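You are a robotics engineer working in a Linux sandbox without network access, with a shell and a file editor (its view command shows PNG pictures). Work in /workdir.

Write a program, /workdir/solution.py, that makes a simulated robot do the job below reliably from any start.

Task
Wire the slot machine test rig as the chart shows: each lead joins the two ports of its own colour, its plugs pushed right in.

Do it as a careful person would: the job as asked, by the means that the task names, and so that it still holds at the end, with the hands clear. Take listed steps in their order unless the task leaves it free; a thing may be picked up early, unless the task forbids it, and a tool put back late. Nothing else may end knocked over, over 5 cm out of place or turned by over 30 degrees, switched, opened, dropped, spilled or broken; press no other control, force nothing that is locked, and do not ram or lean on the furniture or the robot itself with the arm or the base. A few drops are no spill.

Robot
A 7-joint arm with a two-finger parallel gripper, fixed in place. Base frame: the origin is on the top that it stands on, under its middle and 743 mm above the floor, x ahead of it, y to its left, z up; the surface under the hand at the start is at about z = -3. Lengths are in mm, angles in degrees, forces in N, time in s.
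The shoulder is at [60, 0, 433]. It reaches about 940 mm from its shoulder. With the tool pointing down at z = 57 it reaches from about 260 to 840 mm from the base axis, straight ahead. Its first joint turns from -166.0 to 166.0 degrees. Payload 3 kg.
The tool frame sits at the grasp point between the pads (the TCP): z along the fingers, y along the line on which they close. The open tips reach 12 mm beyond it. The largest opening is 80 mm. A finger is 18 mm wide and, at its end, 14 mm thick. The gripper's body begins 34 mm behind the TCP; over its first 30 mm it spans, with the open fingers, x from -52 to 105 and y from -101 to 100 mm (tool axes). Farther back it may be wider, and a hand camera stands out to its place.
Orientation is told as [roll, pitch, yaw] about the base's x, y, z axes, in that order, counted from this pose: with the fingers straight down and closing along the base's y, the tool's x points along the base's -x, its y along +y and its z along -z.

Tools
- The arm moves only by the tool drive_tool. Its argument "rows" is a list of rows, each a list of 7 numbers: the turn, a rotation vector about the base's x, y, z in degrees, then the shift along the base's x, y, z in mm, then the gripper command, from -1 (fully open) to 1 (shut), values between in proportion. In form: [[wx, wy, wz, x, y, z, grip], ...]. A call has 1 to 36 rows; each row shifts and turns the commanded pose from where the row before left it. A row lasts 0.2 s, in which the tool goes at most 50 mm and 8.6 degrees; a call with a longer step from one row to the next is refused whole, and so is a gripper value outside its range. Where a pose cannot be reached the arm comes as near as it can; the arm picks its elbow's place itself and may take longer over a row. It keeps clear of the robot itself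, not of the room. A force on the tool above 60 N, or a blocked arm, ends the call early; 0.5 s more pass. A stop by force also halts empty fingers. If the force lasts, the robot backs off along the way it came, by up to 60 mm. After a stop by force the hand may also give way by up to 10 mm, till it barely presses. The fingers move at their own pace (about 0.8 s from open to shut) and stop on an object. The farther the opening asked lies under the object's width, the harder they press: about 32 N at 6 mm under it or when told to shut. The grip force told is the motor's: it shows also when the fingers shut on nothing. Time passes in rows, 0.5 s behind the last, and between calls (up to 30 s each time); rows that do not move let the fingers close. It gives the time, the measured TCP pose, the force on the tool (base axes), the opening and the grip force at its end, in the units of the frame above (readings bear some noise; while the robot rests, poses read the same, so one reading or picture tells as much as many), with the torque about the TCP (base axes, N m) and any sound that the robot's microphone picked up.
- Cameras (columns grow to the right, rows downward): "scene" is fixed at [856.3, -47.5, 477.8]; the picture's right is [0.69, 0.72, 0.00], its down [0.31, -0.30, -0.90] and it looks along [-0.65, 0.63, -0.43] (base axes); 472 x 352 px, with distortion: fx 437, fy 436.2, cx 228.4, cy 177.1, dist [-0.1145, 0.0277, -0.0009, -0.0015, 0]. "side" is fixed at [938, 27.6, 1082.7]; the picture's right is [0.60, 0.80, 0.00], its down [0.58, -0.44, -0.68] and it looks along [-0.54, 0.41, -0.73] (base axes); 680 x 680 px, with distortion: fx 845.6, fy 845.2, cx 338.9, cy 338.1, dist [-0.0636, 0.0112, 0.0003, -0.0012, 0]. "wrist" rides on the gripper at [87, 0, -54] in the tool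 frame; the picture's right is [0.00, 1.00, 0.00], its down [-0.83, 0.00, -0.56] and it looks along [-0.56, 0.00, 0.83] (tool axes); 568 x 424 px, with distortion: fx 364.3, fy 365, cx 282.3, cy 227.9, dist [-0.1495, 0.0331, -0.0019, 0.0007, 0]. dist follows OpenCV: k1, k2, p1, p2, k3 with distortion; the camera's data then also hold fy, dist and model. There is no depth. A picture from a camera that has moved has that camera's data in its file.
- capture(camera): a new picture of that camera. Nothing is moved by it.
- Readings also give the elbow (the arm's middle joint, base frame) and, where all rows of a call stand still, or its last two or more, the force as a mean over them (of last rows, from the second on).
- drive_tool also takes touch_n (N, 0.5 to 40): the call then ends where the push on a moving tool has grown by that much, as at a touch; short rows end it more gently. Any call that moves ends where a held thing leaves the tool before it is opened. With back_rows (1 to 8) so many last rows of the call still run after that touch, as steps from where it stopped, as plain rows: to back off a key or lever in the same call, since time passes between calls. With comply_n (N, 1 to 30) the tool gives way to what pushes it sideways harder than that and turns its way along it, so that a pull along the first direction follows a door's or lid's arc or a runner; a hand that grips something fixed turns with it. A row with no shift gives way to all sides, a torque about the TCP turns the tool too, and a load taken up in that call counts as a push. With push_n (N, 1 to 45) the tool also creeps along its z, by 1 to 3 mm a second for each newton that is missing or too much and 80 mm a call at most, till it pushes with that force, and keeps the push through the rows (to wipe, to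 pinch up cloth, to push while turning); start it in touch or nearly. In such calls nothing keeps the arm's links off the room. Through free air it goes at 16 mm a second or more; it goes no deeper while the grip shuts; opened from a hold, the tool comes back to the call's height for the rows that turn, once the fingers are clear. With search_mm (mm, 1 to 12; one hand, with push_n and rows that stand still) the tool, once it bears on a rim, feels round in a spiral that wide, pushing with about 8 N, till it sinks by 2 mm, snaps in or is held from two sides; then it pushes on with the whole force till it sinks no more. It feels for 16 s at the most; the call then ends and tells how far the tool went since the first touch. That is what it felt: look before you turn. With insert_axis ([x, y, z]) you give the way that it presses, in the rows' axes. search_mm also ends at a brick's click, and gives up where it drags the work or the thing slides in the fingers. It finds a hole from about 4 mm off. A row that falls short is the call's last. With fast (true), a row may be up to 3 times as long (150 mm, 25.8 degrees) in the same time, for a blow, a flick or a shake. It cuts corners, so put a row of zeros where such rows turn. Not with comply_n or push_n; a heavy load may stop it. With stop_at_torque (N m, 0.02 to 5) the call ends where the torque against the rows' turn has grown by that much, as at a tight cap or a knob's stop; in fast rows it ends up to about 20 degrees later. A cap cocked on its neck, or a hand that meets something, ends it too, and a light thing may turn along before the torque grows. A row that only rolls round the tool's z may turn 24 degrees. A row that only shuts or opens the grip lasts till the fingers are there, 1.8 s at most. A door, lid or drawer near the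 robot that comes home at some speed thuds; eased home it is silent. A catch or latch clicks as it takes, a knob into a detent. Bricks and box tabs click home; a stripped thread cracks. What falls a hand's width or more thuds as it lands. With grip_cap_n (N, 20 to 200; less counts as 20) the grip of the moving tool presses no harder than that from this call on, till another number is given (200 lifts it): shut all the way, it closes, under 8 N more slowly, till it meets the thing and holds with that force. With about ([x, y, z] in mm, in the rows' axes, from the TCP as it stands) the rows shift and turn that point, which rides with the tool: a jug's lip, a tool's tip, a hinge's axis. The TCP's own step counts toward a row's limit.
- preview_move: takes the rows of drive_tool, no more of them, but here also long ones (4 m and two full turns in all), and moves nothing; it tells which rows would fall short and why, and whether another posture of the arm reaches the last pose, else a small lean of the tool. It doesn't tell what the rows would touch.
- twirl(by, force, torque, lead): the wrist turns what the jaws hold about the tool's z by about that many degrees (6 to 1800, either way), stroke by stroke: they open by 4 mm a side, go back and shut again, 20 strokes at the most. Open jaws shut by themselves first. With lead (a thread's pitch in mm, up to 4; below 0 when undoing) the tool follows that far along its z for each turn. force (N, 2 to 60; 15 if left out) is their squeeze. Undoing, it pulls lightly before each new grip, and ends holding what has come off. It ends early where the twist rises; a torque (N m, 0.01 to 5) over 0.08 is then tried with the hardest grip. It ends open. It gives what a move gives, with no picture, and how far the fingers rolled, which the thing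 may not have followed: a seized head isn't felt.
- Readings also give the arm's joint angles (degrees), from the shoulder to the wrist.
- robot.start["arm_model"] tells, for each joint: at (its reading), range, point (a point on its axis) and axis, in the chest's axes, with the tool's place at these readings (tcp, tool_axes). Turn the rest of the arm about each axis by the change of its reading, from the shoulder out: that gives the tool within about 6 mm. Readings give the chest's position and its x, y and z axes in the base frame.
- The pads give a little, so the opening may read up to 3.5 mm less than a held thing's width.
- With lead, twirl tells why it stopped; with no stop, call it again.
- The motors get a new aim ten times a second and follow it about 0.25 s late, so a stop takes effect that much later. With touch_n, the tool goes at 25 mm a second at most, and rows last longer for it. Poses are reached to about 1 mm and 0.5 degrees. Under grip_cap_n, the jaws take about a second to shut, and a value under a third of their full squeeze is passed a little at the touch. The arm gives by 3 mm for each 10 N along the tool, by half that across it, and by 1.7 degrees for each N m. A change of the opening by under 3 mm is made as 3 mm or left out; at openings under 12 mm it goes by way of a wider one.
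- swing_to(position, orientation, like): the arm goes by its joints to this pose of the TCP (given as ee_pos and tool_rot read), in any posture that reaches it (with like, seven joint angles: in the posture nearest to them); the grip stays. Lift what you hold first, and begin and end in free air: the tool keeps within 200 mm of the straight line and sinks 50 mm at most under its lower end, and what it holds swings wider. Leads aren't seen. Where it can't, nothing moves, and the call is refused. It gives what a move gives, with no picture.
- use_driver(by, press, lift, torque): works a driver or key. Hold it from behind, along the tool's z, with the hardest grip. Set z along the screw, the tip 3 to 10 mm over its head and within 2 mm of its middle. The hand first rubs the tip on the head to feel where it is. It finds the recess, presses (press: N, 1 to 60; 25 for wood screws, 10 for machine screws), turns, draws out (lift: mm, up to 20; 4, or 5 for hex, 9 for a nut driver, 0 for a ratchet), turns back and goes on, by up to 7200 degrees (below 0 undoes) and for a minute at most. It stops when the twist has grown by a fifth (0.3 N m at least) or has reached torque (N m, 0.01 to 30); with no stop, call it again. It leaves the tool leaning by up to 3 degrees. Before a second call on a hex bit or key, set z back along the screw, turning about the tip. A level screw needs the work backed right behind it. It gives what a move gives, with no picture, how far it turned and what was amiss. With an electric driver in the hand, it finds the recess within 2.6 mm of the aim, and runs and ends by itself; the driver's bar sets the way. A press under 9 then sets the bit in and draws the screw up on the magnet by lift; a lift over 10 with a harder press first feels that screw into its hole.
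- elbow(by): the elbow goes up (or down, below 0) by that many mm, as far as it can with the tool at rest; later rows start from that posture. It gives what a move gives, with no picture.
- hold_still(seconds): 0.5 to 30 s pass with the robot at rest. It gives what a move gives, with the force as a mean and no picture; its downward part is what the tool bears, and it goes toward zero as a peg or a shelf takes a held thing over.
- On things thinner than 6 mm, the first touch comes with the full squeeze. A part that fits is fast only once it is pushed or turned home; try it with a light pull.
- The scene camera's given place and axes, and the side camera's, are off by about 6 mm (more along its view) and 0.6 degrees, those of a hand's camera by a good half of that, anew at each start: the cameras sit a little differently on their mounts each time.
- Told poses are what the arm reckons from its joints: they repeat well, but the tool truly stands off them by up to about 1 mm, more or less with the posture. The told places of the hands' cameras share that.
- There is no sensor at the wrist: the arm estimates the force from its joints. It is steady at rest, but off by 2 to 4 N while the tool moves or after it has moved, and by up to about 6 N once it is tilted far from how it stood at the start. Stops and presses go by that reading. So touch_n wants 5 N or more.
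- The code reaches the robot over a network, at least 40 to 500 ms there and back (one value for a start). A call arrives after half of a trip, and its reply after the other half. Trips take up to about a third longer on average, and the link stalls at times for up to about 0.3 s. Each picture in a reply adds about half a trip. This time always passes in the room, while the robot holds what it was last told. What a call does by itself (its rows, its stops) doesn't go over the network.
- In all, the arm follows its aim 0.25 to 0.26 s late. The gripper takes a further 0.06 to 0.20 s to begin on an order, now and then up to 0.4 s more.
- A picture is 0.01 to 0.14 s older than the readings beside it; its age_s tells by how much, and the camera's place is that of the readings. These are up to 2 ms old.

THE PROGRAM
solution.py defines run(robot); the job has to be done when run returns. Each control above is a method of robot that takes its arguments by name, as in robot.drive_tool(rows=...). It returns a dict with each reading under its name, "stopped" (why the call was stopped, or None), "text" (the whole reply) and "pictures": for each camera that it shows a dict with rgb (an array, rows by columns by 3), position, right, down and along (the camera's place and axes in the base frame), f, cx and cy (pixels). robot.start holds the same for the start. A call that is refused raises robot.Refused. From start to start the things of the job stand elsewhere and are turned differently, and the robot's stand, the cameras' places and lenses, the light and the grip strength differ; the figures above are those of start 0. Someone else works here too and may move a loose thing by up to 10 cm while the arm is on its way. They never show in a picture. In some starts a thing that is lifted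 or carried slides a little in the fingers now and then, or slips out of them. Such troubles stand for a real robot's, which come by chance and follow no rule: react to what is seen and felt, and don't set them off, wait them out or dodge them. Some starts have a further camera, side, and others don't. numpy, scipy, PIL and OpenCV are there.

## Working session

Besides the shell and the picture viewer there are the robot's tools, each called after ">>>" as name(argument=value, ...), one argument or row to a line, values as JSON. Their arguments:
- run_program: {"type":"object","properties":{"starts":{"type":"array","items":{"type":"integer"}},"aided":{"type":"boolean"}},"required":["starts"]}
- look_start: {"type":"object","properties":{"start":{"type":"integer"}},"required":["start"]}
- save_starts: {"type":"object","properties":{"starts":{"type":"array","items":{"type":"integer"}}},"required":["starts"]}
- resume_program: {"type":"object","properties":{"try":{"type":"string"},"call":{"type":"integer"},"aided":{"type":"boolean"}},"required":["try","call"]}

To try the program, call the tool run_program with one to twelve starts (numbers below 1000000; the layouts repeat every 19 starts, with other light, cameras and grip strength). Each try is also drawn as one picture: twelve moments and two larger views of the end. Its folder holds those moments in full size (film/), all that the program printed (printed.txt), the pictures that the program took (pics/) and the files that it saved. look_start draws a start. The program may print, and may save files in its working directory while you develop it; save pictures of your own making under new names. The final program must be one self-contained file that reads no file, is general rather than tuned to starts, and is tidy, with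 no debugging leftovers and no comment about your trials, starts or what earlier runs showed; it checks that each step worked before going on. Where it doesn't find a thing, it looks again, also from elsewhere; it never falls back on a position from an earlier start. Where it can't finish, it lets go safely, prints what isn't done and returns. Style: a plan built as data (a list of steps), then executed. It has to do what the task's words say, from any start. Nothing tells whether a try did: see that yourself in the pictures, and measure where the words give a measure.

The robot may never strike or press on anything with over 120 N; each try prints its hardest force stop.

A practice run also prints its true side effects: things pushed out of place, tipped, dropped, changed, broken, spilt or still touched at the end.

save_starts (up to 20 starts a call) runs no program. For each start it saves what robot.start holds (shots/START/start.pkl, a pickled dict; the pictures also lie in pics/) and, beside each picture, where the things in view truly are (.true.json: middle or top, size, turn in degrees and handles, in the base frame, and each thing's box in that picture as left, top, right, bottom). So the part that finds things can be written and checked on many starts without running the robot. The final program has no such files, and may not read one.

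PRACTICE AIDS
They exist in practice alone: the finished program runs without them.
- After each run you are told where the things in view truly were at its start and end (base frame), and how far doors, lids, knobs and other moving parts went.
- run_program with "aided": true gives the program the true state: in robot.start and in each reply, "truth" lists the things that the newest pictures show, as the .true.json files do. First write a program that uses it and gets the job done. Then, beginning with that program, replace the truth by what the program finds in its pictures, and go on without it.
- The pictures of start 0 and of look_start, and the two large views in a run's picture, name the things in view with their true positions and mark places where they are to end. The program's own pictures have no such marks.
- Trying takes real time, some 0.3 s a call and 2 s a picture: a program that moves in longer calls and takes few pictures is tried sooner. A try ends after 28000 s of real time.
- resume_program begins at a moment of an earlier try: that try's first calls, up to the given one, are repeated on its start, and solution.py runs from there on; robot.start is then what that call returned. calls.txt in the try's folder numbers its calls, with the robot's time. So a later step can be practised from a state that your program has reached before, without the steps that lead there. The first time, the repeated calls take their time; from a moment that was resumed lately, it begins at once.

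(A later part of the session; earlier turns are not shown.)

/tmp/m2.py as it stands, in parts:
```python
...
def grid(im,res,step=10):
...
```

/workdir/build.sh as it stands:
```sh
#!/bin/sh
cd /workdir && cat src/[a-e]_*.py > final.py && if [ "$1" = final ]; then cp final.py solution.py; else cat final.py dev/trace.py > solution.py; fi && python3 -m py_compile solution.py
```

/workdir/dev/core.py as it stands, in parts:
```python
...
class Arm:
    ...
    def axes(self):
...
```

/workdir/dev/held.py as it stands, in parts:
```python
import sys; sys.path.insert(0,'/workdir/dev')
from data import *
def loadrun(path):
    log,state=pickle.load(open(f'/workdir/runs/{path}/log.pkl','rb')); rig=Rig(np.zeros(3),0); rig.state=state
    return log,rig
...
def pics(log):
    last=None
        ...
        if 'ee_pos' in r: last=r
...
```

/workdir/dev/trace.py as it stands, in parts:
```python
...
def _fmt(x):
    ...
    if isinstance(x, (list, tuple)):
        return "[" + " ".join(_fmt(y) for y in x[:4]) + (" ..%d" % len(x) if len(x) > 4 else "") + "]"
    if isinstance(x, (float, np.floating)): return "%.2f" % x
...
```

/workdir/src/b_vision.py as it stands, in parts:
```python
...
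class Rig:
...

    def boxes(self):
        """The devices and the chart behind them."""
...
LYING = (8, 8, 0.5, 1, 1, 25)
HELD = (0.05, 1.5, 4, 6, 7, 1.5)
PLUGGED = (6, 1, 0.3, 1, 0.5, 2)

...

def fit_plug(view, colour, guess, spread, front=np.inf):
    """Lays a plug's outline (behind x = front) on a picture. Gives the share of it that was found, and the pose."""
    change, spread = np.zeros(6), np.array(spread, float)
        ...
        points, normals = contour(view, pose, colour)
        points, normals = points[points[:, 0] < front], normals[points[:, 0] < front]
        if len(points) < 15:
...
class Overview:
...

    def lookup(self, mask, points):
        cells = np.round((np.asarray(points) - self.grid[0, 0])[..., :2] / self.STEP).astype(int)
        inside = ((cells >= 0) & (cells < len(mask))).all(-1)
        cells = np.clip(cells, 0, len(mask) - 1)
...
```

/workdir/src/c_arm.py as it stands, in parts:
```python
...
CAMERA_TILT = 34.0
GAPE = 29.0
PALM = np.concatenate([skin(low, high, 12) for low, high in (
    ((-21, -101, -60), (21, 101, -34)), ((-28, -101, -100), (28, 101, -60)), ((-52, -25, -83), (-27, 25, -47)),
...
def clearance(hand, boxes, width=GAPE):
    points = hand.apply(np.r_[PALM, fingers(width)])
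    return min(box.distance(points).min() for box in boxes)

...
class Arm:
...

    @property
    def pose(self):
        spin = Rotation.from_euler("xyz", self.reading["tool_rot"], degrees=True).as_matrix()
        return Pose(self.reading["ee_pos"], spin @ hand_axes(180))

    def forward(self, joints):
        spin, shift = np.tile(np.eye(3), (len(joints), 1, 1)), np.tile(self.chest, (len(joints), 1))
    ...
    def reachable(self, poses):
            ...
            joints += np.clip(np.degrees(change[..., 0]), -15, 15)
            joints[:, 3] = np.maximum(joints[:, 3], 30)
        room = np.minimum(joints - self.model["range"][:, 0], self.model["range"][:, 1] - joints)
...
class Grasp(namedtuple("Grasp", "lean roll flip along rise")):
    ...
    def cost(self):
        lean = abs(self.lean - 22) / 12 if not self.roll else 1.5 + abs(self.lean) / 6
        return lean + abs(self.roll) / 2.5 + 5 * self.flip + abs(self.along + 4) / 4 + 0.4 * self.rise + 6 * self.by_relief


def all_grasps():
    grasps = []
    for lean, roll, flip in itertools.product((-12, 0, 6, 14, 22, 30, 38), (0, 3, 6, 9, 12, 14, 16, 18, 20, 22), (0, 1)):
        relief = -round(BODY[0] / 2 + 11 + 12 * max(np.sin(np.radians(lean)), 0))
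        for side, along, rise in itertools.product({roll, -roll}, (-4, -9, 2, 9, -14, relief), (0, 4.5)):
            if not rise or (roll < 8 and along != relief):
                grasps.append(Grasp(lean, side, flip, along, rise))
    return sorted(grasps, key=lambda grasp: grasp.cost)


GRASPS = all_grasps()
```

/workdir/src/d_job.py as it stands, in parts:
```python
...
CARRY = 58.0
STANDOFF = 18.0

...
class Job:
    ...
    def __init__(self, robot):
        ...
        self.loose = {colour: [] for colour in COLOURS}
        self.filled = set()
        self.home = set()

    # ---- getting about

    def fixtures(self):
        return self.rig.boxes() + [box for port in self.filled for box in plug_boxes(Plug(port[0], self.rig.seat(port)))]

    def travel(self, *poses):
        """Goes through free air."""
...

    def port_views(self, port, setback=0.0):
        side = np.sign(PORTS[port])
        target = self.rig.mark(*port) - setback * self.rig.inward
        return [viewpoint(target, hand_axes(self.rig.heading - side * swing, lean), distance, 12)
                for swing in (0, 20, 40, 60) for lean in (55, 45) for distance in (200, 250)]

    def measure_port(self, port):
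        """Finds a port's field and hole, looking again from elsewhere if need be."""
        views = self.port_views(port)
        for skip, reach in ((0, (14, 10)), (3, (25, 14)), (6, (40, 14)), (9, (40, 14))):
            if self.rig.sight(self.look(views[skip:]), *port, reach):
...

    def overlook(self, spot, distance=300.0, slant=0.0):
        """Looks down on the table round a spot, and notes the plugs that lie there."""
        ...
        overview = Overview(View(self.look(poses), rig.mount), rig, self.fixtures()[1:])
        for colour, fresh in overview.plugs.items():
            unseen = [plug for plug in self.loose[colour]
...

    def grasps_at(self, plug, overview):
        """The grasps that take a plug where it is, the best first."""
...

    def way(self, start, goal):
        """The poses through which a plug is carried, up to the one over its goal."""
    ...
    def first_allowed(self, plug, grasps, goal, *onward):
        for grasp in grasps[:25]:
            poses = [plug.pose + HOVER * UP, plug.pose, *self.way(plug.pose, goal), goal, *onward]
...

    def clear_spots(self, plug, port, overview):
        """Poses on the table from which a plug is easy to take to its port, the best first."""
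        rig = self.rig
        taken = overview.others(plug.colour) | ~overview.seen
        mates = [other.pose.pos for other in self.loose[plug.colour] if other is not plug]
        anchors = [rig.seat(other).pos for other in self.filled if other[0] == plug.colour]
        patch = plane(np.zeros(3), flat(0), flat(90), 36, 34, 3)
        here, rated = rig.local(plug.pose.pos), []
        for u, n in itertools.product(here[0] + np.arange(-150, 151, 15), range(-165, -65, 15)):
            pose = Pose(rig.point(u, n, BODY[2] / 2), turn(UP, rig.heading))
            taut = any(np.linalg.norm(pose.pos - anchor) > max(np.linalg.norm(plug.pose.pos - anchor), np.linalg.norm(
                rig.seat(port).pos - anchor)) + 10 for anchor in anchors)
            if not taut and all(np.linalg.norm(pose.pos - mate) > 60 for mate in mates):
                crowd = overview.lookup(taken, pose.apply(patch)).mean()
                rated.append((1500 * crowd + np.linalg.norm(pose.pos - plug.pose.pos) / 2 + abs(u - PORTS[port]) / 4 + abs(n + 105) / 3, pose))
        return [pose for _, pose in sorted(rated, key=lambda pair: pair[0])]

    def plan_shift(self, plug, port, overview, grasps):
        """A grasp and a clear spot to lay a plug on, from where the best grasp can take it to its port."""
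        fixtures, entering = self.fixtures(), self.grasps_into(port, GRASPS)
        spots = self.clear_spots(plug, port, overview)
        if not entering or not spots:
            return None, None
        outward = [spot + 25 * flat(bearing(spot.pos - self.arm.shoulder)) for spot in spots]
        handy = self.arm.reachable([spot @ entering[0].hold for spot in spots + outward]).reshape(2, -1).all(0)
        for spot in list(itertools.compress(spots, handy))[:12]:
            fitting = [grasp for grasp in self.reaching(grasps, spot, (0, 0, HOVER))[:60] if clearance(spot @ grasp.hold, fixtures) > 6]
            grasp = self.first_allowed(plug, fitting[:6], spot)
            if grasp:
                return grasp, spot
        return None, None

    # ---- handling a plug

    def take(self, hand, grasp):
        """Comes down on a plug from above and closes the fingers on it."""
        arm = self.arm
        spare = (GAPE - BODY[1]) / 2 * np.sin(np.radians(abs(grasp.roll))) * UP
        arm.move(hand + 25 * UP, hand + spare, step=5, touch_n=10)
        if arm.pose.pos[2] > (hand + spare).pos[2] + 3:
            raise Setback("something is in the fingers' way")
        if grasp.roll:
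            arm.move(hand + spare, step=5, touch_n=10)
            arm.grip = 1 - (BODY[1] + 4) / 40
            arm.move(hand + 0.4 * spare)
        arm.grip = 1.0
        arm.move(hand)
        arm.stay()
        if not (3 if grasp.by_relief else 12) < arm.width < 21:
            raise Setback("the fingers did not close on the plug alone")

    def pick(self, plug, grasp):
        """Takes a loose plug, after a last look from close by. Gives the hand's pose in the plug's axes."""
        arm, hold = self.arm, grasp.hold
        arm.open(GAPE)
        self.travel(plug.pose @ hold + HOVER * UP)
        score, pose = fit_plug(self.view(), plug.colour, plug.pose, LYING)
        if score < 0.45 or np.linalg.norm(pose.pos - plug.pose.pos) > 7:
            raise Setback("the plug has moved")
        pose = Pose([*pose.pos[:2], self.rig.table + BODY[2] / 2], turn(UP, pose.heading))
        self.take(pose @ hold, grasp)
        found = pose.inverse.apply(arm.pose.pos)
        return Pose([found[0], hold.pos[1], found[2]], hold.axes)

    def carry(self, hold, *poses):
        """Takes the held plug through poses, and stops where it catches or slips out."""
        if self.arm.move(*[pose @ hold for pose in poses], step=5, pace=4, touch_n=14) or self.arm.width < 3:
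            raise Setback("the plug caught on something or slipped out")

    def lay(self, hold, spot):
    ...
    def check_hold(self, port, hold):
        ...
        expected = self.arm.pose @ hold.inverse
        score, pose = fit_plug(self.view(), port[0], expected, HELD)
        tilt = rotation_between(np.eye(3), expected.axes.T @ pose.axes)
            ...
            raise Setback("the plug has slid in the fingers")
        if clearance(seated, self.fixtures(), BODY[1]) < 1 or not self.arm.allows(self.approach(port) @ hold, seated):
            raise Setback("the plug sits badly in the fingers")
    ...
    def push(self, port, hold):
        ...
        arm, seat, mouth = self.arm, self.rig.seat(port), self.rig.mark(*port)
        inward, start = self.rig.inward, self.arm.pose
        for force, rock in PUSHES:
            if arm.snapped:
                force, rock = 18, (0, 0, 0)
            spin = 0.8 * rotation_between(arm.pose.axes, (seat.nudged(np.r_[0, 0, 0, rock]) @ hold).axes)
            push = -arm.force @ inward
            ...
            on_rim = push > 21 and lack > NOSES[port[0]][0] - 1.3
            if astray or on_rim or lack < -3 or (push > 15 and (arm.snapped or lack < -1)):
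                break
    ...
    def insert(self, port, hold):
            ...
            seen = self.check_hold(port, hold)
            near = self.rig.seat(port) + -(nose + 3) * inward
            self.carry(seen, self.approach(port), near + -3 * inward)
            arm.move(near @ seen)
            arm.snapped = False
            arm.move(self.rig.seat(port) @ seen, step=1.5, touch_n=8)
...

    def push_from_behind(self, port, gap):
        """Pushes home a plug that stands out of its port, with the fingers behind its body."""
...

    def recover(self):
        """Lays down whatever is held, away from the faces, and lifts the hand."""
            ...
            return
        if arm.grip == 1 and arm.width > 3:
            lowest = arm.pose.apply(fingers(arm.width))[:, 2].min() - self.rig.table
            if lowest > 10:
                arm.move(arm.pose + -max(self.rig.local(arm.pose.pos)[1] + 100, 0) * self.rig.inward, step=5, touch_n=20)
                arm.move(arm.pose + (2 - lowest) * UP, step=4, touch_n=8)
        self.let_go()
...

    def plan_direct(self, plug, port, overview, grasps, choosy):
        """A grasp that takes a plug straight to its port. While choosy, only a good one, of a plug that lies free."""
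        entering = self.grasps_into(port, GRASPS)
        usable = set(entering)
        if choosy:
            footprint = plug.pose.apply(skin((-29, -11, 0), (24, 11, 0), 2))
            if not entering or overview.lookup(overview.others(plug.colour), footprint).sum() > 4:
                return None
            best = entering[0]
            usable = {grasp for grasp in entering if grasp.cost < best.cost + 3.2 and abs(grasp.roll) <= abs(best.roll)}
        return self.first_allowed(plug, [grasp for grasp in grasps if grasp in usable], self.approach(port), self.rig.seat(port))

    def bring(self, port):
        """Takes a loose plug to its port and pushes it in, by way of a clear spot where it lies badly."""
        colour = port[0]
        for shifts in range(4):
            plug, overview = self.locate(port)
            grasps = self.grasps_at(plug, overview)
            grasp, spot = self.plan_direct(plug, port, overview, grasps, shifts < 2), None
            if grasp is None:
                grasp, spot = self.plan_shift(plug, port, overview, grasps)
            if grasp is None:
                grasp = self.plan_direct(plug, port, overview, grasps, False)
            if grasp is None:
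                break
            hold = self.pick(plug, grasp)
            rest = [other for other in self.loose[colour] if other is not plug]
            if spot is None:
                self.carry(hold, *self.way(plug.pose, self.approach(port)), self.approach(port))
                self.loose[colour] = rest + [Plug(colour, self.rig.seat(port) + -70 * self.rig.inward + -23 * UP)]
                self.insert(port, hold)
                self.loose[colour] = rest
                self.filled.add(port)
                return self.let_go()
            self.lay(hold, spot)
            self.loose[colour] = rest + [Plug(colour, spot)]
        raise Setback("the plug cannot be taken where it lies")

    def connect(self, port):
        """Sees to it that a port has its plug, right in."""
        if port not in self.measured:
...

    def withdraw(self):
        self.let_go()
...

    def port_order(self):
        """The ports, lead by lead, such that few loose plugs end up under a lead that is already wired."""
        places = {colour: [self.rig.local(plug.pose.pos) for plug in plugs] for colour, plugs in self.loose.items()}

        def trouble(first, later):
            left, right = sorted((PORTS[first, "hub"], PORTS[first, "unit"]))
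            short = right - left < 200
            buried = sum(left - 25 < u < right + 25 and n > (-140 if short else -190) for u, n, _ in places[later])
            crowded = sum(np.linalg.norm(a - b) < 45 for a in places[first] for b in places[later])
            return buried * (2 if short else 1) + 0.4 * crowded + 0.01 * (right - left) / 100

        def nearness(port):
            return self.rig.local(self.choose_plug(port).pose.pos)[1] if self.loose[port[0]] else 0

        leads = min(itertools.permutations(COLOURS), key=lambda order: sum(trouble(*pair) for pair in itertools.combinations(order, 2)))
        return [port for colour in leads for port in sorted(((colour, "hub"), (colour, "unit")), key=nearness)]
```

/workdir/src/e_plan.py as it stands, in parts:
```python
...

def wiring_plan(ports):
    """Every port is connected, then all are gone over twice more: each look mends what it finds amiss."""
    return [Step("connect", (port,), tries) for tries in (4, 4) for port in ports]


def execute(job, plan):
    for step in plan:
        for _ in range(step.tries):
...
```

View /tmp/a.png

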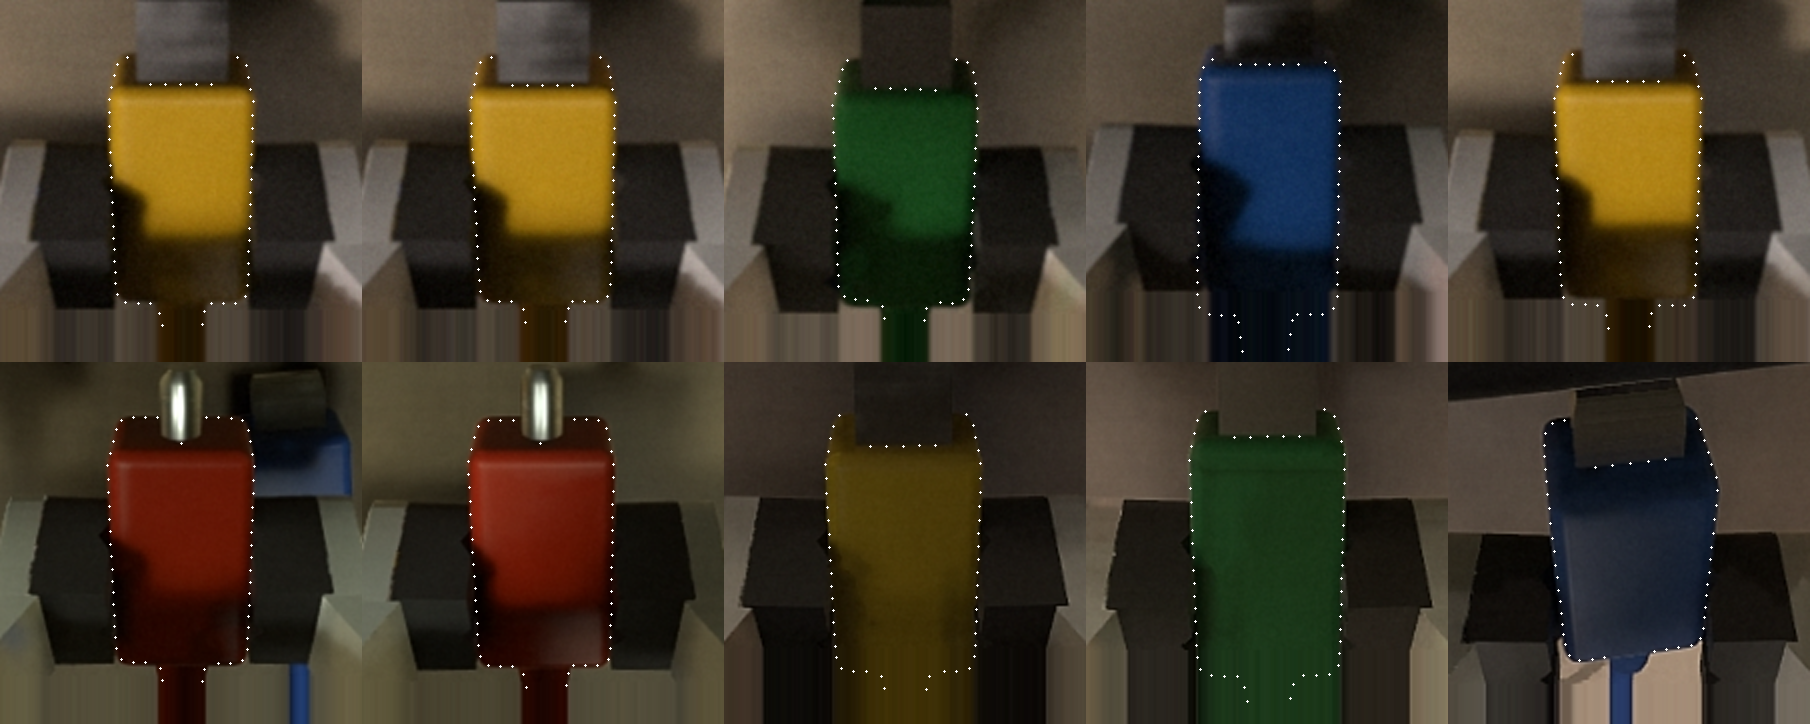

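```bash
cd /workdir && cat > /tmp/t.py <<'EOF'
import sys; sys.path.insert(0,'/workdir/dev')
from held import *
from scipy.optimize import least_squares
class R: pass
for p in ('017_start13','017_start2','017_start0','017_start9'):
    log,rig=loadrun(p); r=R(); r.start=log[0][2]; arm=Arm(r)
    # model accuracy
    J=np.array([x['joint angles'] for n,k,x in log if 'joint angles' in x]); E=np.array([x['ee_pos'] for n,k,x in log if 'joint angles' in x])
    d=arm.forward(J)[0]-E; far=J[:,3]<50
    out=(E-arm.shoulder); out/=np.linalg.norm(out,axis=1,keepdims=True)
    print(p,'shoulder',rig.local(arm.shoulder),'fk err',np.abs(d).max(0),'radial',(d*out).sum(1)[far].mean().round(2))
    pts=arm.model['point']+arm.chest
    port=('blue','unit'); seat=rig.seat(port)
    tool=Pose(arm.model['tcp']+arm.chest,arm.model['tool_axes'].T)
    if p.endswith('13'): print(tool.inverse.apply(pts[4:]))
    L=-tool.inverse.apply(pts[5])[2]
    def margin(h):
        top=h.pos-L*h.axes[:,2]; v=arm.shoulder-top; v-=(v@h.axes[:,2])*h.axes[:,2]
        return 326.6+392.8-np.linalg.norm(top+88*v/np.linalg.norm(v)-arm.shoulder)
    for lean in (-4,0,6):
        print(lean,[(roll,round(margin((seat+-14*rig.inward)@Grasp(lean,-roll,0,-9,0).hold),1)) for roll in (3,6,9,12,14,16,18,20,22)])
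    print('real', sorted(round(margin(handpose(x)),1) for n,k,x in log if 'ee_pos' in x)[:8])
EOF
python3 /tmp/t.py | sed 's/np.float64//g'
```

```text
017_start13 shoulder [-469.91  131.46  437.37] fk err [1.04 1.14 0.93] radial 0.11
[[   3.79  -87.92 -207.02]
 [   3.79  -87.92 -207.02]
 [   0.09    0.   -100.  ]]
-4 [(3, (-37.9)), (6, (-28.7)), (9, (-19.9)), (12, (-11.8)), (14, (-6.6)), (16, (-1.7)), (18, (3.0)), (20, (7.3)), (22, (11.4))]
0 [(3, (-40.3)), (6, (-31.0)), (9, (-22.3)), (12, (-14.0)), (14, (-8.8)), (16, (-3.9)), (18, (0.8)), (20, (5.3)), (22, (9.4))]
6 [(3, (-44.3)), (6, (-34.9)), (9, (-26.0)), (12, (-17.6)), (14, (-12.3)), (16, (-7.3)), (18, (-2.4)), (20, (2.2)), (22, (6.5))]
real [(0.0), (0.0), (0.5), (0.7), (8.3), (9.0), (11.6), (19.5)]
017_start2 shoulder [-453.56  204.29  435.81] fk err [1.14 1.45 1.07] radial 0.06
-4 [(3, (-39.6)), (6, (-30.7)), (9, (-22.2)), (12, (-14.2)), (14, (-9.2)), (16, (-4.3)), (18, (0.2)), (20, (4.5)), (22, (8.5))]
0 [(3, (-43.2)), (6, (-34.1)), (9, (-25.6)), (12, (-17.5)), (14, (-12.4)), (16, (-7.5)), (18, (-2.9)), (20, (1.5)), (22, (5.6))]
6 [(3, (-48.9)), (6, (-39.7)), (9, (-31.0)), (12, (-22.7)), (14, (-17.5)), (16, (-12.4)), (18, (-7.6)), (20, (-3.1)), (22, (1.2))]
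real [(0.9), (1.5), (1.5), (1.5), (1.6), (2.2), (2.6), (10.6)]
017_start0 shoulder [-440.16  163.46  436.03] fk err [1.09 0.89 1.23] radial 0.05
-4 [(3, (-16.2)), (6, (-7.1)), (9, (1.4)), (12, (9.5)), (14, (14.5)), (16, (19.3)), (18, (23.9)), (20, (28.1)), (22, (32.1))]
0 [(3, (-19.1)), (6, (-10.0)), (9, (-1.4)), (12, (6.7)), (14, (11.8)), (16, (16.7)), (18, (21.3)), (20, (25.7)), (22, (29.7))]
6 [(3, (-23.9)), (6, (-14.7)), (9, (-5.9)), (12, (2.4)), (14, (7.6)), (16, (12.6)), (18, (17.4)), (20, (21.9)), (22, (26.2))]
real [(2.7), (2.7), (3.1), (3.6), (3.9), (5.0), (5.5), (6.2)]
017_start9 shoulder [-411.04  229.59  434.11] fk err [1.18 1.38 1.35] radial -0.06
-4 [(3, (-6.8)), (6, (2.0)), (9, (10.3)), (12, (18.1)), (14, (23.0)), (16, (27.6)), (18, (32.1)), (20, (36.2)), (22, (40.1))]
0 [(3, (-10.8)), (6, (-1.9)), (9, (6.5)), (12, (14.4)), (14, (19.4)), (16, (24.1)), (18, (28.6)), (20, (32.9)), (22, (36.9))]
6 [(3, (-17.1)), (6, (-8.1)), (9, (0.5)), (12, (8.6)), (14, (13.7)), (16, (18.6)), (18, (23.3)), (20, (27.8)), (22, (32.0))]
real [(0.0), (0.1), (0.2), (0.2), (0.2), (0.3), (0.5), (0.5)]
```

```bash
cd /workdir && python3 - <<'EOF'
def sub(s,a,b,new):
    i=s.index(a); j=s.index(b,i); return s[:i]+new+s[j:]
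def rep(s,a,b):
    assert a in s,a
    return s.replace(a,b)
p='src/b_vision.py'; s=open(p).read()
s=rep(s,"HELD = (0.05, 1.5, 4, 6, 7, 1.5)","HELD = (0.05, 1.5, 4, 6, 0.1, 1.5)")
s=rep(s,"PLUGGED = (6, 1, 0.3, 1, 0.5, 2)","PLUGGED = (6, 2, 0.3, 0.3, 0.3, 4)")
s=rep(s,'''def fit_plug(view, colour, guess, spread, front=np.inf):
    """Lays a plug's outline (behind x = front) on a picture. Gives the share of it that was found, and the pose."""''','''def fit_plug(view, colour, guess, spread, rear=-np.inf):
    """Lays a plug's outline (ahead of x = rear) on a picture. Gives the share of it that was found, and the pose."""''')
s=rep(s,"points, normals = points[points[:, 0] < front], normals[points[:, 0] < front]","points, normals = points[points[:, 0] > rear], normals[points[:, 0] > rear]")
s=rep(s,'''        cells = np.round((np.asarray(points) - self.grid[0, 0])[..., :2] / self.STEP).astype(int)
''','''        """Which points lie on a mask, as the camera sees them."""
        corner, rays = self.grid[0, 0] - self.view.eye, points - self.view.eye
        cells = np.round((rays * corner[2] / rays[..., 2:] - corner)[..., :2] / self.STEP).astype(int)
''')
s=rep(s,'''    def boxes(self):''','''    def overhang(self, port, place):
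        """How far a port's plug and cable, once they are in, are in the way of fingers at a place: 0 to 1."""
        mate = PORTS[port[0], "hub"] + PORTS[port[0], "unit"] - PORTS[port]
        path = CABLE_BEND * [np.sign(mate - PORTS[port]), 1] + [PORTS[port], 0]
        return float(np.clip((55 - np.linalg.norm(path - self.local(place)[:2], axis=1).min()) / 20, 0, 1))

    def boxes(self):''')
open(p,'w').write(s)

p='src/a_geometry.py'; s=open(p).read()
s=rep(s,'''
UP = np''','''
# The way of a cable out of its port: toward the lead's other port, and along n.
CABLE_BEND = np.array([(0, -20), (0, -35), (0, -50), (0, -65), (3, -80), (10, -95), (22, -107)])

UP = np''')
open(p,'w').write(s)

p='src/c_arm.py'; s=open(p).read()
s=rep(s,"GAPE = 29.0","GAPE = 27.0")
s=rep(s,"np.maximum(joints[:, 3], 30)","np.maximum(joints[:, 3], 36)")
s=sub(s,"    @property\n    def by_relief","    @property\n    def firm",'''    @property
    def behind(self):
        """Whether the fingers close on the strain relief, behind the body."""
        return self.along == BEHIND

''')
s=rep(s," + 6 * self.by_relief","")
s=sub(s,"def all_grasps","GRASPS = ",'''def all_grasps():
    rolls = [side * roll for roll in (3, 6, 9, 12, 14, 16, 18, 19, 20, 21, 22) for side in (1, -1)]
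    choices = itertools.product((-12, 0, 6, 14, 22, 30, 38), [0] + rolls, (0, 1), (-4, -9, 2, 9, -14, -19), (0, 4.5))
    grasps = [grasp for grasp in itertools.starmap(Grasp, choices) if not grasp.rise or abs(grasp.roll) < 8]
    return sorted(grasps, key=lambda grasp: grasp.cost)


''')
s=rep(s,"PALM = np","BEHIND = -31\nPALM = np")
s=rep(s,'''    points = hand.apply(np.r_[PALM, fingers(width)])
    return min(box.distance(points).min() for box in boxes)''','''    points = hand.apply(np.r_[PALM, fingers(width)])
    return min((box.distance(points).min() for box in boxes if box.distance(hand.pos) < 170), default=np.inf)''')
open(p,'w').write(s)

p='src/d_job.py'; s=open(p).read()
s=rep(s,"STANDOFF = 18.0","STANDOFF = 6.0")
s=sub(s,"    def port_views","    def measure_port",'')
s=rep(s,'''        views = self.port_views(port)
''','''        side = np.sign(PORTS[port])
        views = [viewpoint(self.rig.mark(*port), hand_axes(self.rig.heading - side * swing, lean), distance, 12)
                 for swing in (0, 20, 40, 60) for lean in (55, 45) for distance in (200, 250)]
''')
s=sub(s,"    def overlook","        for colour, fresh",'''    def look_down(self, spot, distance, slant=0.0):
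        """A view of a spot from above; where that is out of reach, from farther back along the row."""
        rig = self.rig
        far = -np.sign((spot - self.arm.shoulder) @ rig.along)
        poses = [viewpoint(spot, hand_axes(rig.heading + swing, lean + slant, far * roll), distance, lean)
                 for swing in (0, 25 * far) for roll in (0, 10, 20, 30, 40) for lean in (30, 20, 40)]
        return View(self.look(poses), rig.mount)

    def overlook(self, spot, distance, slant=0.0):
        """Looks at the table round a spot, and notes the plugs that lie there."""
        overview = Overview(self.look_down(spot, distance, slant), self.rig, self.fixtures()[1:])
''')
s=sub(s,"    def grasps_at","    def way(",'''    def reaching(self, grasps, *poses):
        """The grasps with which the arm reaches a plug in all of these poses."""
        for pose in poses:
            if grasps:
                grasps = list(itertools.compress(grasps, self.arm.reachable([pose @ grasp.hold for grasp in grasps])))
        return grasps

    def grasps_at(self, plug, overview):
        """The grasps that take a plug where it is, each with a mark for the cables in its way, the best first."""
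        rig, fixtures = self.rig, self.fixtures()
        neighbours = [box for plugs in self.loose.values() for other in plugs if other is not plug for box in plug_boxes(other)]
        own = Box(plug.pose, (-50, -13, -50), (21, 13, 50)).distance(overview.level(plug.pose.pos[2] + 3)) < 0
        cables = {colour: mask & ~(own & (colour == plug.colour)) for colour, mask in overview.covered.items()}
        lying = np.any(list(cables.values()), 0)
        raised = np.zeros_like(lying)
        for port in self.filled:
            raised |= cables[port[0]] & (np.linalg.norm(overview.grid - rig.seat(port).pos, axis=-1) < 100)
        marks = {}
        for grasp in self.reaching(GRASPS, plug.pose, plug.pose + HOVER * UP):
            hand = plug.pose @ grasp.hold
            if clearance(hand, fixtures) < 3.5 or clearance(hand, neighbours) < 1 or hand.apply(PALM)[:, 2].min() < rig.table + 8:
                continue
            points = hand.apply(np.r_[PALM, fingers(GAPE)])
            tips = points[points[:, 2] < rig.table + 5]
            passing = points[points[:, 2] < rig.table + PORT_HEIGHT] * [1, 1, 0] + (rig.table + PORT_HEIGHT - 4) * UP
            across = plug.pose.apply(skin((grasp.along - 8, -6, 9), (grasp.along + 12, 6, 9), 2))
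            marks[grasp] = (3 * overview.lookup(lying, tips).any() + 15 * overview.lookup(raised, passing).any()
                            + 8 * overview.lookup(overview.others(plug.colour), across).any()
                            + 4 * self.failed.count((plug.colour, grasp)))
        return dict(sorted(marks.items(), key=lambda item: item[0].cost + item[1]))

    def grasps_into(self, port):
        """The grasps that can push a plug into a port, the best first."""
        seat, fixtures = self.rig.seat(port), self.fixtures(port)
        grasps = self.reaching([grasp for grasp in GRASPS if grasp.firm], self.approach(port), seat, seat + 30 * UP)
        return [grasp for grasp in grasps if clearance(seat @ grasp.hold, fixtures) > 3]

''')
s=sub(s,"    def fixtures","    def travel",'''    def fixtures(self, but=None):
        plugs = [Plug(port[0], self.rig.seat(port)) for port in self.filled if port != but]
        return self.rig.boxes() + [box for plug in plugs for box in plug_boxes(plug)]

''')
s=rep(s,"        self.home = set()\n","        self.home = set()\n        self.failed = []\n")
s=sub(s,"    def clear_spots","    # ---- handling",'''    def clear_spots(self, plug, port, overview):
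        """Poses on the table from which a plug is easy to take to its port, the best first."""
        rig = self.rig
        taken = overview.others(plug.colour) | ~overview.seen
        mates = [other.pose.pos for other in self.loose[plug.colour] if other is not plug]
        anchors = [rig.seat(other).pos for other in self.filled if other[0] == plug.colour]
        leashes = [max(np.linalg.norm(place - anchor) for place in (plug.pose.pos, rig.seat(port).pos)) + 10 for anchor in anchors]
        patch = plane(np.zeros(3), flat(0), flat(90), 36, 34, 3)
        rated = []
        for u, n in itertools.product(rig.local(plug.pose.pos)[0] + np.arange(-150, 151, 15), range(-165, -65, 15)):
            pose = Pose(rig.point(u, n, BODY[2] / 2), turn(UP, rig.heading))
            if any(np.linalg.norm(pose.pos - anchor) > leash for anchor, leash in zip(anchors, leashes)):
                continue
            if all(np.linalg.norm(pose.pos - mate) > 60 for mate in mates):
                cost = 1500 * overview.lookup(taken, pose.apply(patch)).mean()
                cost += 120 * max(rig.overhang(other, pose.pos) for other in self.filled | {self.current} if other != port or 0)
                rated.append((cost + np.linalg.norm(pose.pos - plug.pose.pos) / 2 + abs(u - PORTS[port]) / 4 + abs(n + 105) / 3, pose))
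        return [pose for _, pose in sorted(rated, key=lambda pair: pair[0])]

    def plan_shift(self, plug, port, overview, grasps):
        """A grasp and a clear spot to lay a plug on, from where the best grasp can take it to its port."""
        fixtures, entering = self.fixtures(), self.grasps_into(port)
        spots = self.clear_spots(plug, port, overview)
        if not entering or not spots:
            return None, None
        outward = [spot + 15 * flat(bearing(spot.pos - self.arm.shoulder)) for spot in spots]
        handy = self.arm.reachable([spot @ entering[0].hold for spot in spots + outward]).reshape(2, -1).all(0)
        for spot in list(itertools.compress(spots, handy))[:12]:
            fitting = [grasp for grasp in self.reaching(list(grasps)[:150], spot) if clearance(spot @ grasp.hold, fixtures) > 6]
            grasp = self.first_allowed(plug, fitting, spot)
            if grasp:
                return grasp, spot
        return None, None

''')
s=rep(s,"max(rig.overhang(other, pose.pos) for other in self.filled | {self.current} if other != port or 0)","sum(rig.overhang(other, pose.pos) for other in self.cleared - {port})")
s=rep(s,"        self.filled = set()\n","        self.cleared = set()\n        self.filled = set()\n")
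s=rep(s,"for grasp in grasps[:25]:","for grasp in grasps[:8]:")
s=sub(s,"    def take(","    def carry",'''    def take(self, hand, grasp):
        """Comes down on a plug from above and closes the fingers on it."""
        arm = self.arm
        spare = (GAPE - BODY[1]) / 2 * np.sin(np.radians(abs(grasp.roll))) * UP
        arm.move(hand + 35 * UP, hand + spare, step=4, touch_n=8)
        if arm.pose.pos[2] > (hand + spare).pos[2] + 3:
            raise Setback("something is in the fingers' way")
        if grasp.roll:
            arm.move(hand + spare, step=5, touch_n=10)
            arm.grip = 1 - (BODY[1] + 4) / 40
            arm.move(hand + 0.4 * spare)
        arm.grip = 1.0
        arm.move(hand)
        arm.stay()
        if not (1 if grasp.behind else 12) < arm.width < 21:
            raise Setback("the fingers did not close on the plug alone")

    def pick(self, plug, grasp):
        """Takes a loose plug, after a last look from close by. Gives the hand's pose in the plug's axes."""
        arm, hold = self.arm, grasp.hold
        arm.open(GAPE)
        self.travel(plug.pose @ hold + HOVER * UP)
        score, pose = fit_plug(self.view(), plug.colour, plug.pose, LYING)
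        if score < 0.45 or np.linalg.norm(pose.pos - plug.pose.pos) > 7:
            raise Setback("the plug has moved")
        pose = Pose([*pose.pos[:2], self.rig.table + BODY[2] / 2], turn(UP, pose.heading))
        try:
            self.take(pose @ hold, grasp)
        except Setback:
            self.failed.append((plug.colour, grasp))
            raise
        found = pose.inverse.apply(arm.pose.pos)
        return Pose([found[0], hold.pos[1], found[2]], hold.axes)

''')
s=sub(s,"        score, pose = fit_plug(self.view(), port[0], expected, HELD)","        if clearance(seated",'''        score, pose = fit_plug(self.view(), port[0], expected, HELD, -8)
        _, y, z = expected.inverse.apply(pose.pos)
        if score < 0.5 or np.hypot(y, z) > 3.5:
            raise Setback("the plug has slid in the fingers")
        askew = np.degrees(np.arctan(hold.axes[2, 1] / hold.axes[1, 1]))
        roll = np.clip(rotation_between(np.eye(3), expected.axes.T @ pose.axes)[0], *sorted((0, askew)))
        hold = expected.nudged(np.array([0, y, z - np.clip(z, -0.8, 0.8), roll, 0, 0])).inverse @ self.arm.pose
        seated = self.rig.seat(port) @ hold
''')
s=rep(s,"if clearance(seated, self.fixtures(), BODY[1]) < 1 or","if clearance(seated, self.fixtures(), BODY[1]) < 0 or")
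s=rep(s,'''        inward, start = self.rig.inward, self.arm.pose
        for force, rock in PUSHES:
            if arm.snapped:
                force, rock = 18, (0, 0, 0)
''','''        inward, start = self.rig.inward, self.arm.pose
        for force, rock in PUSHES:
''')
s=rep(s,"(push > 15 and (arm.snapped or lack < -1))","(push > 20 and arm.snapped) or (push > 40 and lack < 0)")
s=sub(s,"            near = self.rig.seat","            arm.snapped = False",'''            self.carry(seen, self.approach(port) + inward)
            arm.move(self.approach(port) @ seen + 3 * inward)
''')
s=sub(s,"    def push_from_behind","    def recover",'''    def press_home(self, port, gap):
        """Pushes in a plug that stands out of its port: by its sides, or from behind if that has failed."""
        seat, out = self.rig.seat(port), -gap * self.rig.inward
        grasps = self.grasps_into(port)
        if self.failed.count(port) % 2:
            grasps = self.reaching([grasp._replace(along=BEHIND) for grasp in grasps if not grasp.rise], seat + out) + grasps
        self.failed.append(port)
        for grasp in grasps[:8]:
            hand = seat @ grasp.hold + out
            if self.arm.allows(hand + HOVER * UP, hand):
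                self.arm.open(GAPE)
                self.travel(hand + HOVER * UP)
                self.take(hand, grasp)
                self.arm.snapped = False
                self.push(port, grasp.hold + 3 * grasp.behind * flat(0))
                return self.let_go()
        raise Setback("the plug cannot be reached")

    def inspect(self, port):
        """Looks down along a port's face. Gives how far its plug stands out, or None if it has none."""
        seat, inward = self.rig.seat(port), self.rig.inward
        for distance, slant in ((200, 0), (240, 5), (280, 0)):
            view = self.look_down(seat.pos + 7 * inward, distance, slant)
            fits = [fit_plug(view, port[0], seat + -out * inward, PLUGGED) for out in (0, 5)]
            score, pose = max(fits, key=lambda fit: fit[0])
            x, y, _ = seat.inverse.apply(pose.pos)
            if score > 0.4 and abs(y) < 4 and -4 < -x < NOSES[port[0]][0] - 1:
                return -x
        return None

''')
s=rep(s,'''        if arm.grip == 1 and arm.width > 3:''','''        if arm.grip == 1 and arm.width > 3 and all(np.linalg.norm(self.rig.seat(port).pos - arm.pose.pos) > 20 for port in self.filled):''')
s=rep(s,'''                arm.move(arm.pose + -max(self.rig.local(arm.pose.pos)[1] + 100, 0) * self.rig.inward, step=5, touch_n=20)
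                arm.move(arm.pose + (2 - lowest) * UP, step=4, touch_n=8)''','''                back = arm.pose + -max(self.rig.local(arm.pose.pos)[1] + 90, 0) * self.rig.inward + (2 - lowest) * UP
                spots = [back + -shift * self.rig.along for shift in (0, 30, -30, 60, 90)]
                spot = spots[int(arm.reachable(spots).argmax())]
                arm.move(spot + (lowest - 2) * UP, step=5, touch_n=20)
                arm.move(spot, step=4, touch_n=8)''')
s=sub(s,"    def plan_direct","    def withdraw",'''    def plan_direct(self, plug, port, overview, grasps, choosy):
        """A grasp that takes a plug straight to its port. While choosy, only a good one, of a plug that lies free."""
        entering = self.grasps_into(port)
        usable = set(entering)
        if choosy:
            footprint = plug.pose.apply(skin((-29, -11, 0), (24, 11, 0), 2))
            if not entering or overview.lookup(overview.others(plug.colour), footprint).sum() > 4:
                return None
            best = entering[0]
            usable = {grasp for grasp in entering if grasp.cost < best.cost + 3.2 and abs(grasp.roll) <= abs(best.roll)
                      and grasp in grasps and grasps[grasp] < min(grasps.values()) + 5}
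        return self.first_allowed(plug, [grasp for grasp in grasps if grasp in usable], self.approach(port), self.rig.seat(port))

    def shift(self, plug, grasp, spot):
        hold = self.pick(plug, grasp)
        self.note(plug, spot)
        self.lay(hold, spot)

    def note(self, plug, *poses):
        """Notes where a plug will lie from now on, if anywhere."""
        rest = [other for other in self.loose[plug.colour] if other is not plug]
        self.loose[plug.colour] = rest + [Plug(plug.colour, pose) for pose in poses]

    def make_room(self, port):
        """Moves aside the loose plugs that would be hard to get at once a port has its plug."""
        self.cleared.add(port)
        for other in PORTS:
            if other != port and other not in self.filled and self.loose[other[0]]:
                if self.rig.overhang(port, self.choose_plug(other).pose.pos) > 0.6:
                    plug, overview = self.locate(other)
                    grasp, spot = self.plan_shift(plug, other, overview, self.grasps_at(plug, overview))
                    if grasp:
                        self.shift(plug, grasp, spot)

    def bring(self, port):
        """Takes a loose plug to its port and pushes it in, by way of a clear spot where it lies badly."""
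        for shifts in range(4):
            plug, overview = self.locate(port)
            grasps = self.grasps_at(plug, overview)
            grasp = self.plan_direct(plug, port, overview, grasps, shifts < 2)
            if grasp is None:
                grasp, spot = self.plan_shift(plug, port, overview, grasps)
                if grasp:
                    self.shift(plug, grasp, spot)
                    continue
                grasp = self.plan_direct(plug, port, overview, grasps, False)
            if grasp is None:
                break
            hold = self.pick(plug, grasp)
            self.carry(hold, *self.way(plug.pose, self.approach(port)), self.approach(port))
            self.note(plug)
            self.insert(port, hold)
            self.filled.add(port)
            return self.let_go()
        raise Setback("the plug cannot be taken where it lies")

    def connect(self, port):
        """Sees to it that a port has its plug, right in."""
        if port not in self.measured:
            self.measure_port(port)
        self.home.discard(port)
        if port not in self.filled:
            self.bring(port)
        gap = self.inspect(port)
        if gap is not None and gap > SLACK:
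            self.press_home(port, gap)
            gap = self.inspect(port)
        if gap is None:
            self.filled.discard(port)
        if gap is None or gap > SLACK:
            raise Setback("the plug is not right in")
        self.home.add(port)

''')
s=rep(s,"STANDOFF = 6.0","STANDOFF = 6.0\nSLACK = 1.6")
s=s[:s.index("    def port_order")]+'''    def port_order(self):
        """The ports in an order that keeps the wired leads out of the way of the plugs that are still loose."""
        places = {port: self.choose_plug(port).pose.pos for port in PORTS if self.loose[port[0]]}
        remote = [port for port in PORTS if not self.reaching(GRASPS[:1], self.approach(port) + 30 * self.outward(port))]

        @functools.cache
        def trouble(first, later):
            if later not in places:
                return 0.0
            u, n, _ = self.rig.local(places[later])
            left, right = sorted((PORTS[first[0], "hub"], PORTS[first[0], "unit"]))
            fenced = first[0] != later[0] and left - 25 < u < right + 25 and n > -160
            return (10 * self.rig.overhang(first, places[later]) + 3 * (later in remote) + fenced * 200 / (right - left)
                    + (right - left) / 1000)

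        return min(itertools.permutations(PORTS), key=lambda order: sum(itertools.starmap(trouble, itertools.combinations(order, 2))))

    def outward(self, port):
        return flat(bearing(self.rig.seat(port).pos - self.arm.shoulder))
'''
open(p,'w').write(s)

p='src/b_vision.py'; s=open(p).read()
s=rep(s,'''    def lookup(''','''    def level(self, z):
        """The points at another height that the camera sees in line with the grid's."""
        rays = self.grid - self.view.eye
        return self.view.eye + rays * (z - self.view.eye[2]) / rays[..., 2:]

    def lookup(''')
open(p,'w').write(s)

p='src/e_plan.py'; s=open(p).read()
s=sub(s,"def wiring_plan","def execute",'''def wiring_plan(ports):
    """Every port is connected, then all are gone over again: each look mends what it finds amiss."""
    wiring = [step for port in ports for step in (Step("make_room", (port,), 2), Step("connect", (port,), 4))]
    return wiring + [Step("connect", (port,), 3) for port in ports]


''')
open(p,'w').write(s)
p='dev/trace.py'; s=open(p).read()
s=s.replace("push_from_behind","press_home").replace('for y in x[:4]) + (" ..%d" % len(x) if len(x) > 4 else "")','for y in x[:8])')
open(p,'w').write(s)
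EOF
./build.sh; cat > dev/plan.py <<'EOF'
import sys,time; sys.path.insert(0,'/workdir/dev')
from held import *
class R:
    Refused=Exception
    def preview_move(s,rows): return {}
def offline(p):
    log,rig=loadrun(p); r=R(); r.start=log[0][2]; job=Job(r); job.rig=rig
    import re
    ids=[int(m) for m in re.findall(r'^overlook #(\d+)',open(f'/workdir/runs/{p}/say.txt').read(),re.M)]
    ovs=[]
    for i in ids:
        job.look_down=lambda *a: View(log[i][2]['pictures']['wrist'],rig.mount)
        ovs.append(job.overlook(None,0))
    return job,ovs
if __name__=='__main__':
  for p in sys.argv[1:]:
    job,ovs=offline(p); t=time.time(); order=job.port_order(); print(p,round(time.time()-t,1))
    for port in order:
        t=time.time(); plug=job.choose_plug(port); ov=min(ovs,key=lambda o:np.linalg.norm((o.view.eye-plug.pose.pos)[:2]))
        job.cleared.add(port)
        room=[o for o in PORTS if o!=port and o not in job.filled and job.rig.overhang(port,job.choose_plug(o).pose.pos)>0.6]
        g=job.grasps_at(plug,ov); d=job.plan_direct(plug,port,ov,g,True); sh=None
        if not d: sh=job.plan_shift(plug,port,ov,g); sh=sh[0] and (tuple(sh[0]),g[sh[0]],job.rig.local(sh[1].pos).round())
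        e=job.grasps_into(port)
        print('  ',port,job.rig.local(plug.pose.pos)[:2].round(),round(wrap(plug.pose.heading-job.rig.heading)),'best',e and tuple(e[0]),'direct',d and (tuple(d),int(g[d])),'shift',sh,'room',room,round(time.time()-t,1))
        job.filled.add(port); job.note(plug)
EOF
python3 dev/plan.py 017_start0 017_start2 017_start13 017_start9 | sed 's/np.int64//g;s/array//g'
```

```text
017_start0 0.1
   ('blue', 'unit') [356. -29.] -28 best (0, -12, 0, -9, 0) direct None shift None room [] 1.0
   ('yellow', 'hub') [ -37. -138.] -23 best (22, 0, 0, -4, 0) direct ((22, 0, 0, -4, 0), 0) shift None room [] 3.9
   ('yellow', 'unit') [-186.  -93.] 20 best (22, 0, 0, -4, 0) direct ((22, 0, 0, -4, 0), 0) shift None room [] 3.1
   ('red', 'hub') [ -7. -65.] 6 best (22, 0, 0, -4, 0) direct ((22, 0, 0, -4, 0), 0) shift None room [] 4.4
   ('blue', 'hub') [ 50. -81.] -6 best (22, 0, 0, -4, 0) direct ((22, 0, 0, -4, 0), 0) shift None room [] 4.7
   ('green', 'hub') [101. -47.] -21 best (22, 0, 0, -4, 0) direct ((22, 0, 0, -4, 0), 0) shift None room [] 4.8
   ('green', 'unit') [173. -86.] 16 best (22, 0, 0, -4, 0) direct ((22, 0, 0, -4, 0), 0) shift None room [] 4.6
   ('red', 'unit') [-311.  -90.] 29 best (22, 0, 0, -4, 0) direct ((22, 0, 0, -4, 0), 0) shift None room [] 2.2
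017_start2 0.1
   ('blue', 'unit') [313. -50.] -9 best [] direct None shift None room [] 0.8
   ('yellow', 'hub') [-118.  -62.] 4 best (22, 0, 0, -4, 0) direct ((22, 0, 0, -4, 0), 0) shift None room [] 3.4
   ('green', 'hub') [  41. -104.] 14 best (22, 0, 0, -4, 0) direct ((22, 0, 0, -4, 0), 0) shift None room [] 4.4
   ('yellow', 'unit') [-227.  -57.] 4 best (22, 0, 0, -4, 0) direct ((22, 0, 0, -4, 0), 0) shift None room [] 3.2
   ('green', 'unit') [184. -75.] -16 best (22, 0, 0, -4, 0) direct ((22, 0, 0, -4, 0), 0) shift None room [] 3.8
   ('blue', 'hub') [ -4. -50.] 4 best (22, 0, 0, -4, 0) direct ((22, 0, 0, -4, 0), 0) shift None room [] 4.4
   ('red', 'hub') [  44. -188.] -61 best (22, 0, 0, -4, 0) direct None shift ((22, 0, 0, -4, 0), (0), ([ -31., -165.,    7.])) room [] 5.1
   ('red', 'unit') [-385. -108.] 48 best (22, 0, 0, -4, 0) direct ((22, 0, 0, -4, 0), 0) shift None room [] 2.2
017_start13 0.1
   ('blue', 'unit') [ 280. -168.] -34 best (0, -19, 0, -9, 0) direct ((0, -19, 0, -9, 0), 0) shift None room [] 0.9
   ('yellow', 'unit') [-156.  -86.] -12 best (22, 0, 0, -4, 0) direct ((22, 0, 0, -4, 0), 0) shift None room [] 3.4
   ('green', 'unit') [207. -76.] -21 best (22, 0, 0, -4, 0) direct ((22, 0, 0, -4, 0), 0) shift None room [] 3.3
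   ('blue', 'hub') [ 19. -33.] -34 best (22, 0, 0, -4, 0) direct None shift ((0, 6, 0, -4, 4.5), (0), ([ 19., -75.,   7.])) room [] 3.0
   ('green', 'hub') [ 99. -60.] -38 best (22, 0, 0, -4, 0) direct ((30, 0, 0, -9, 0), 0) shift None room [] 3.7
   ('red', 'hub') [-39. -46.] 20 best (22, 0, 0, -4, 0) direct None shift ((22, 0, 0, 2, 4.5), (0), ([-39., -75.,   7.])) room [] 5.4
   ('yellow', 'hub') [-92. -65.] 16 best (22, 0, 0, -4, 0) direct ((22, 0, 0, -4, 0), 0) shift None room [] 5.0
   ('red', 'unit') [-281. -166.] 42 best (22, 0, 0, -4, 0) direct ((22, 0, 0, -4, 0), 0) shift None room [] 2.2
017_start9 0.1
   ('blue', 'unit') [ 333. -117.] -16 best (0, -9, 0, -9, 0) direct None shift ((6, -18, 0, -4, 0), (0), ([ 288., -105.,    7.])) room [] 1.0
   ('yellow', 'hub') [-118. -127.] -13 best (22, 0, 0, -4, 0) direct ((22, 0, 0, -4, 0), 0) shift None room [] 3.6
   ('green', 'hub') [ 115. -102.] 8 best (22, 0, 0, -4, 0) direct ((22, 0, 0, -4, 0), 0) shift None room [] 4.2
   ('yellow', 'unit') [-188.  -67.] -29 best (22, 0, 0, -4, 0) direct ((22, 0, 0, -4, 0), 0) shift None room [] 3.9
   ('green', 'unit') [227. -86.] -52 best (22, 0, 0, -4, 0) direct ((22, 0, 0, -4, 0), 0) shift None room [] 3.9
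   ('blue', 'hub') [-13. -96.] 28 best (22, 0, 0, -4, 0) direct ((22, 0, 0, -4, 0), 0) shift None room [] 4.6
   ('red', 'hub') [ -38. -165.] -4 best (22, 0, 0, -4, 0) direct ((22, 0, 0, -4, 0), 0) shift None room [] 4.9
   ('red', 'unit') [-323.  -55.] 4 best (22, 0, 0, -4, 0) direct ((22, 0, 0, -4, 0), 0) shift None room [] 2.7
```

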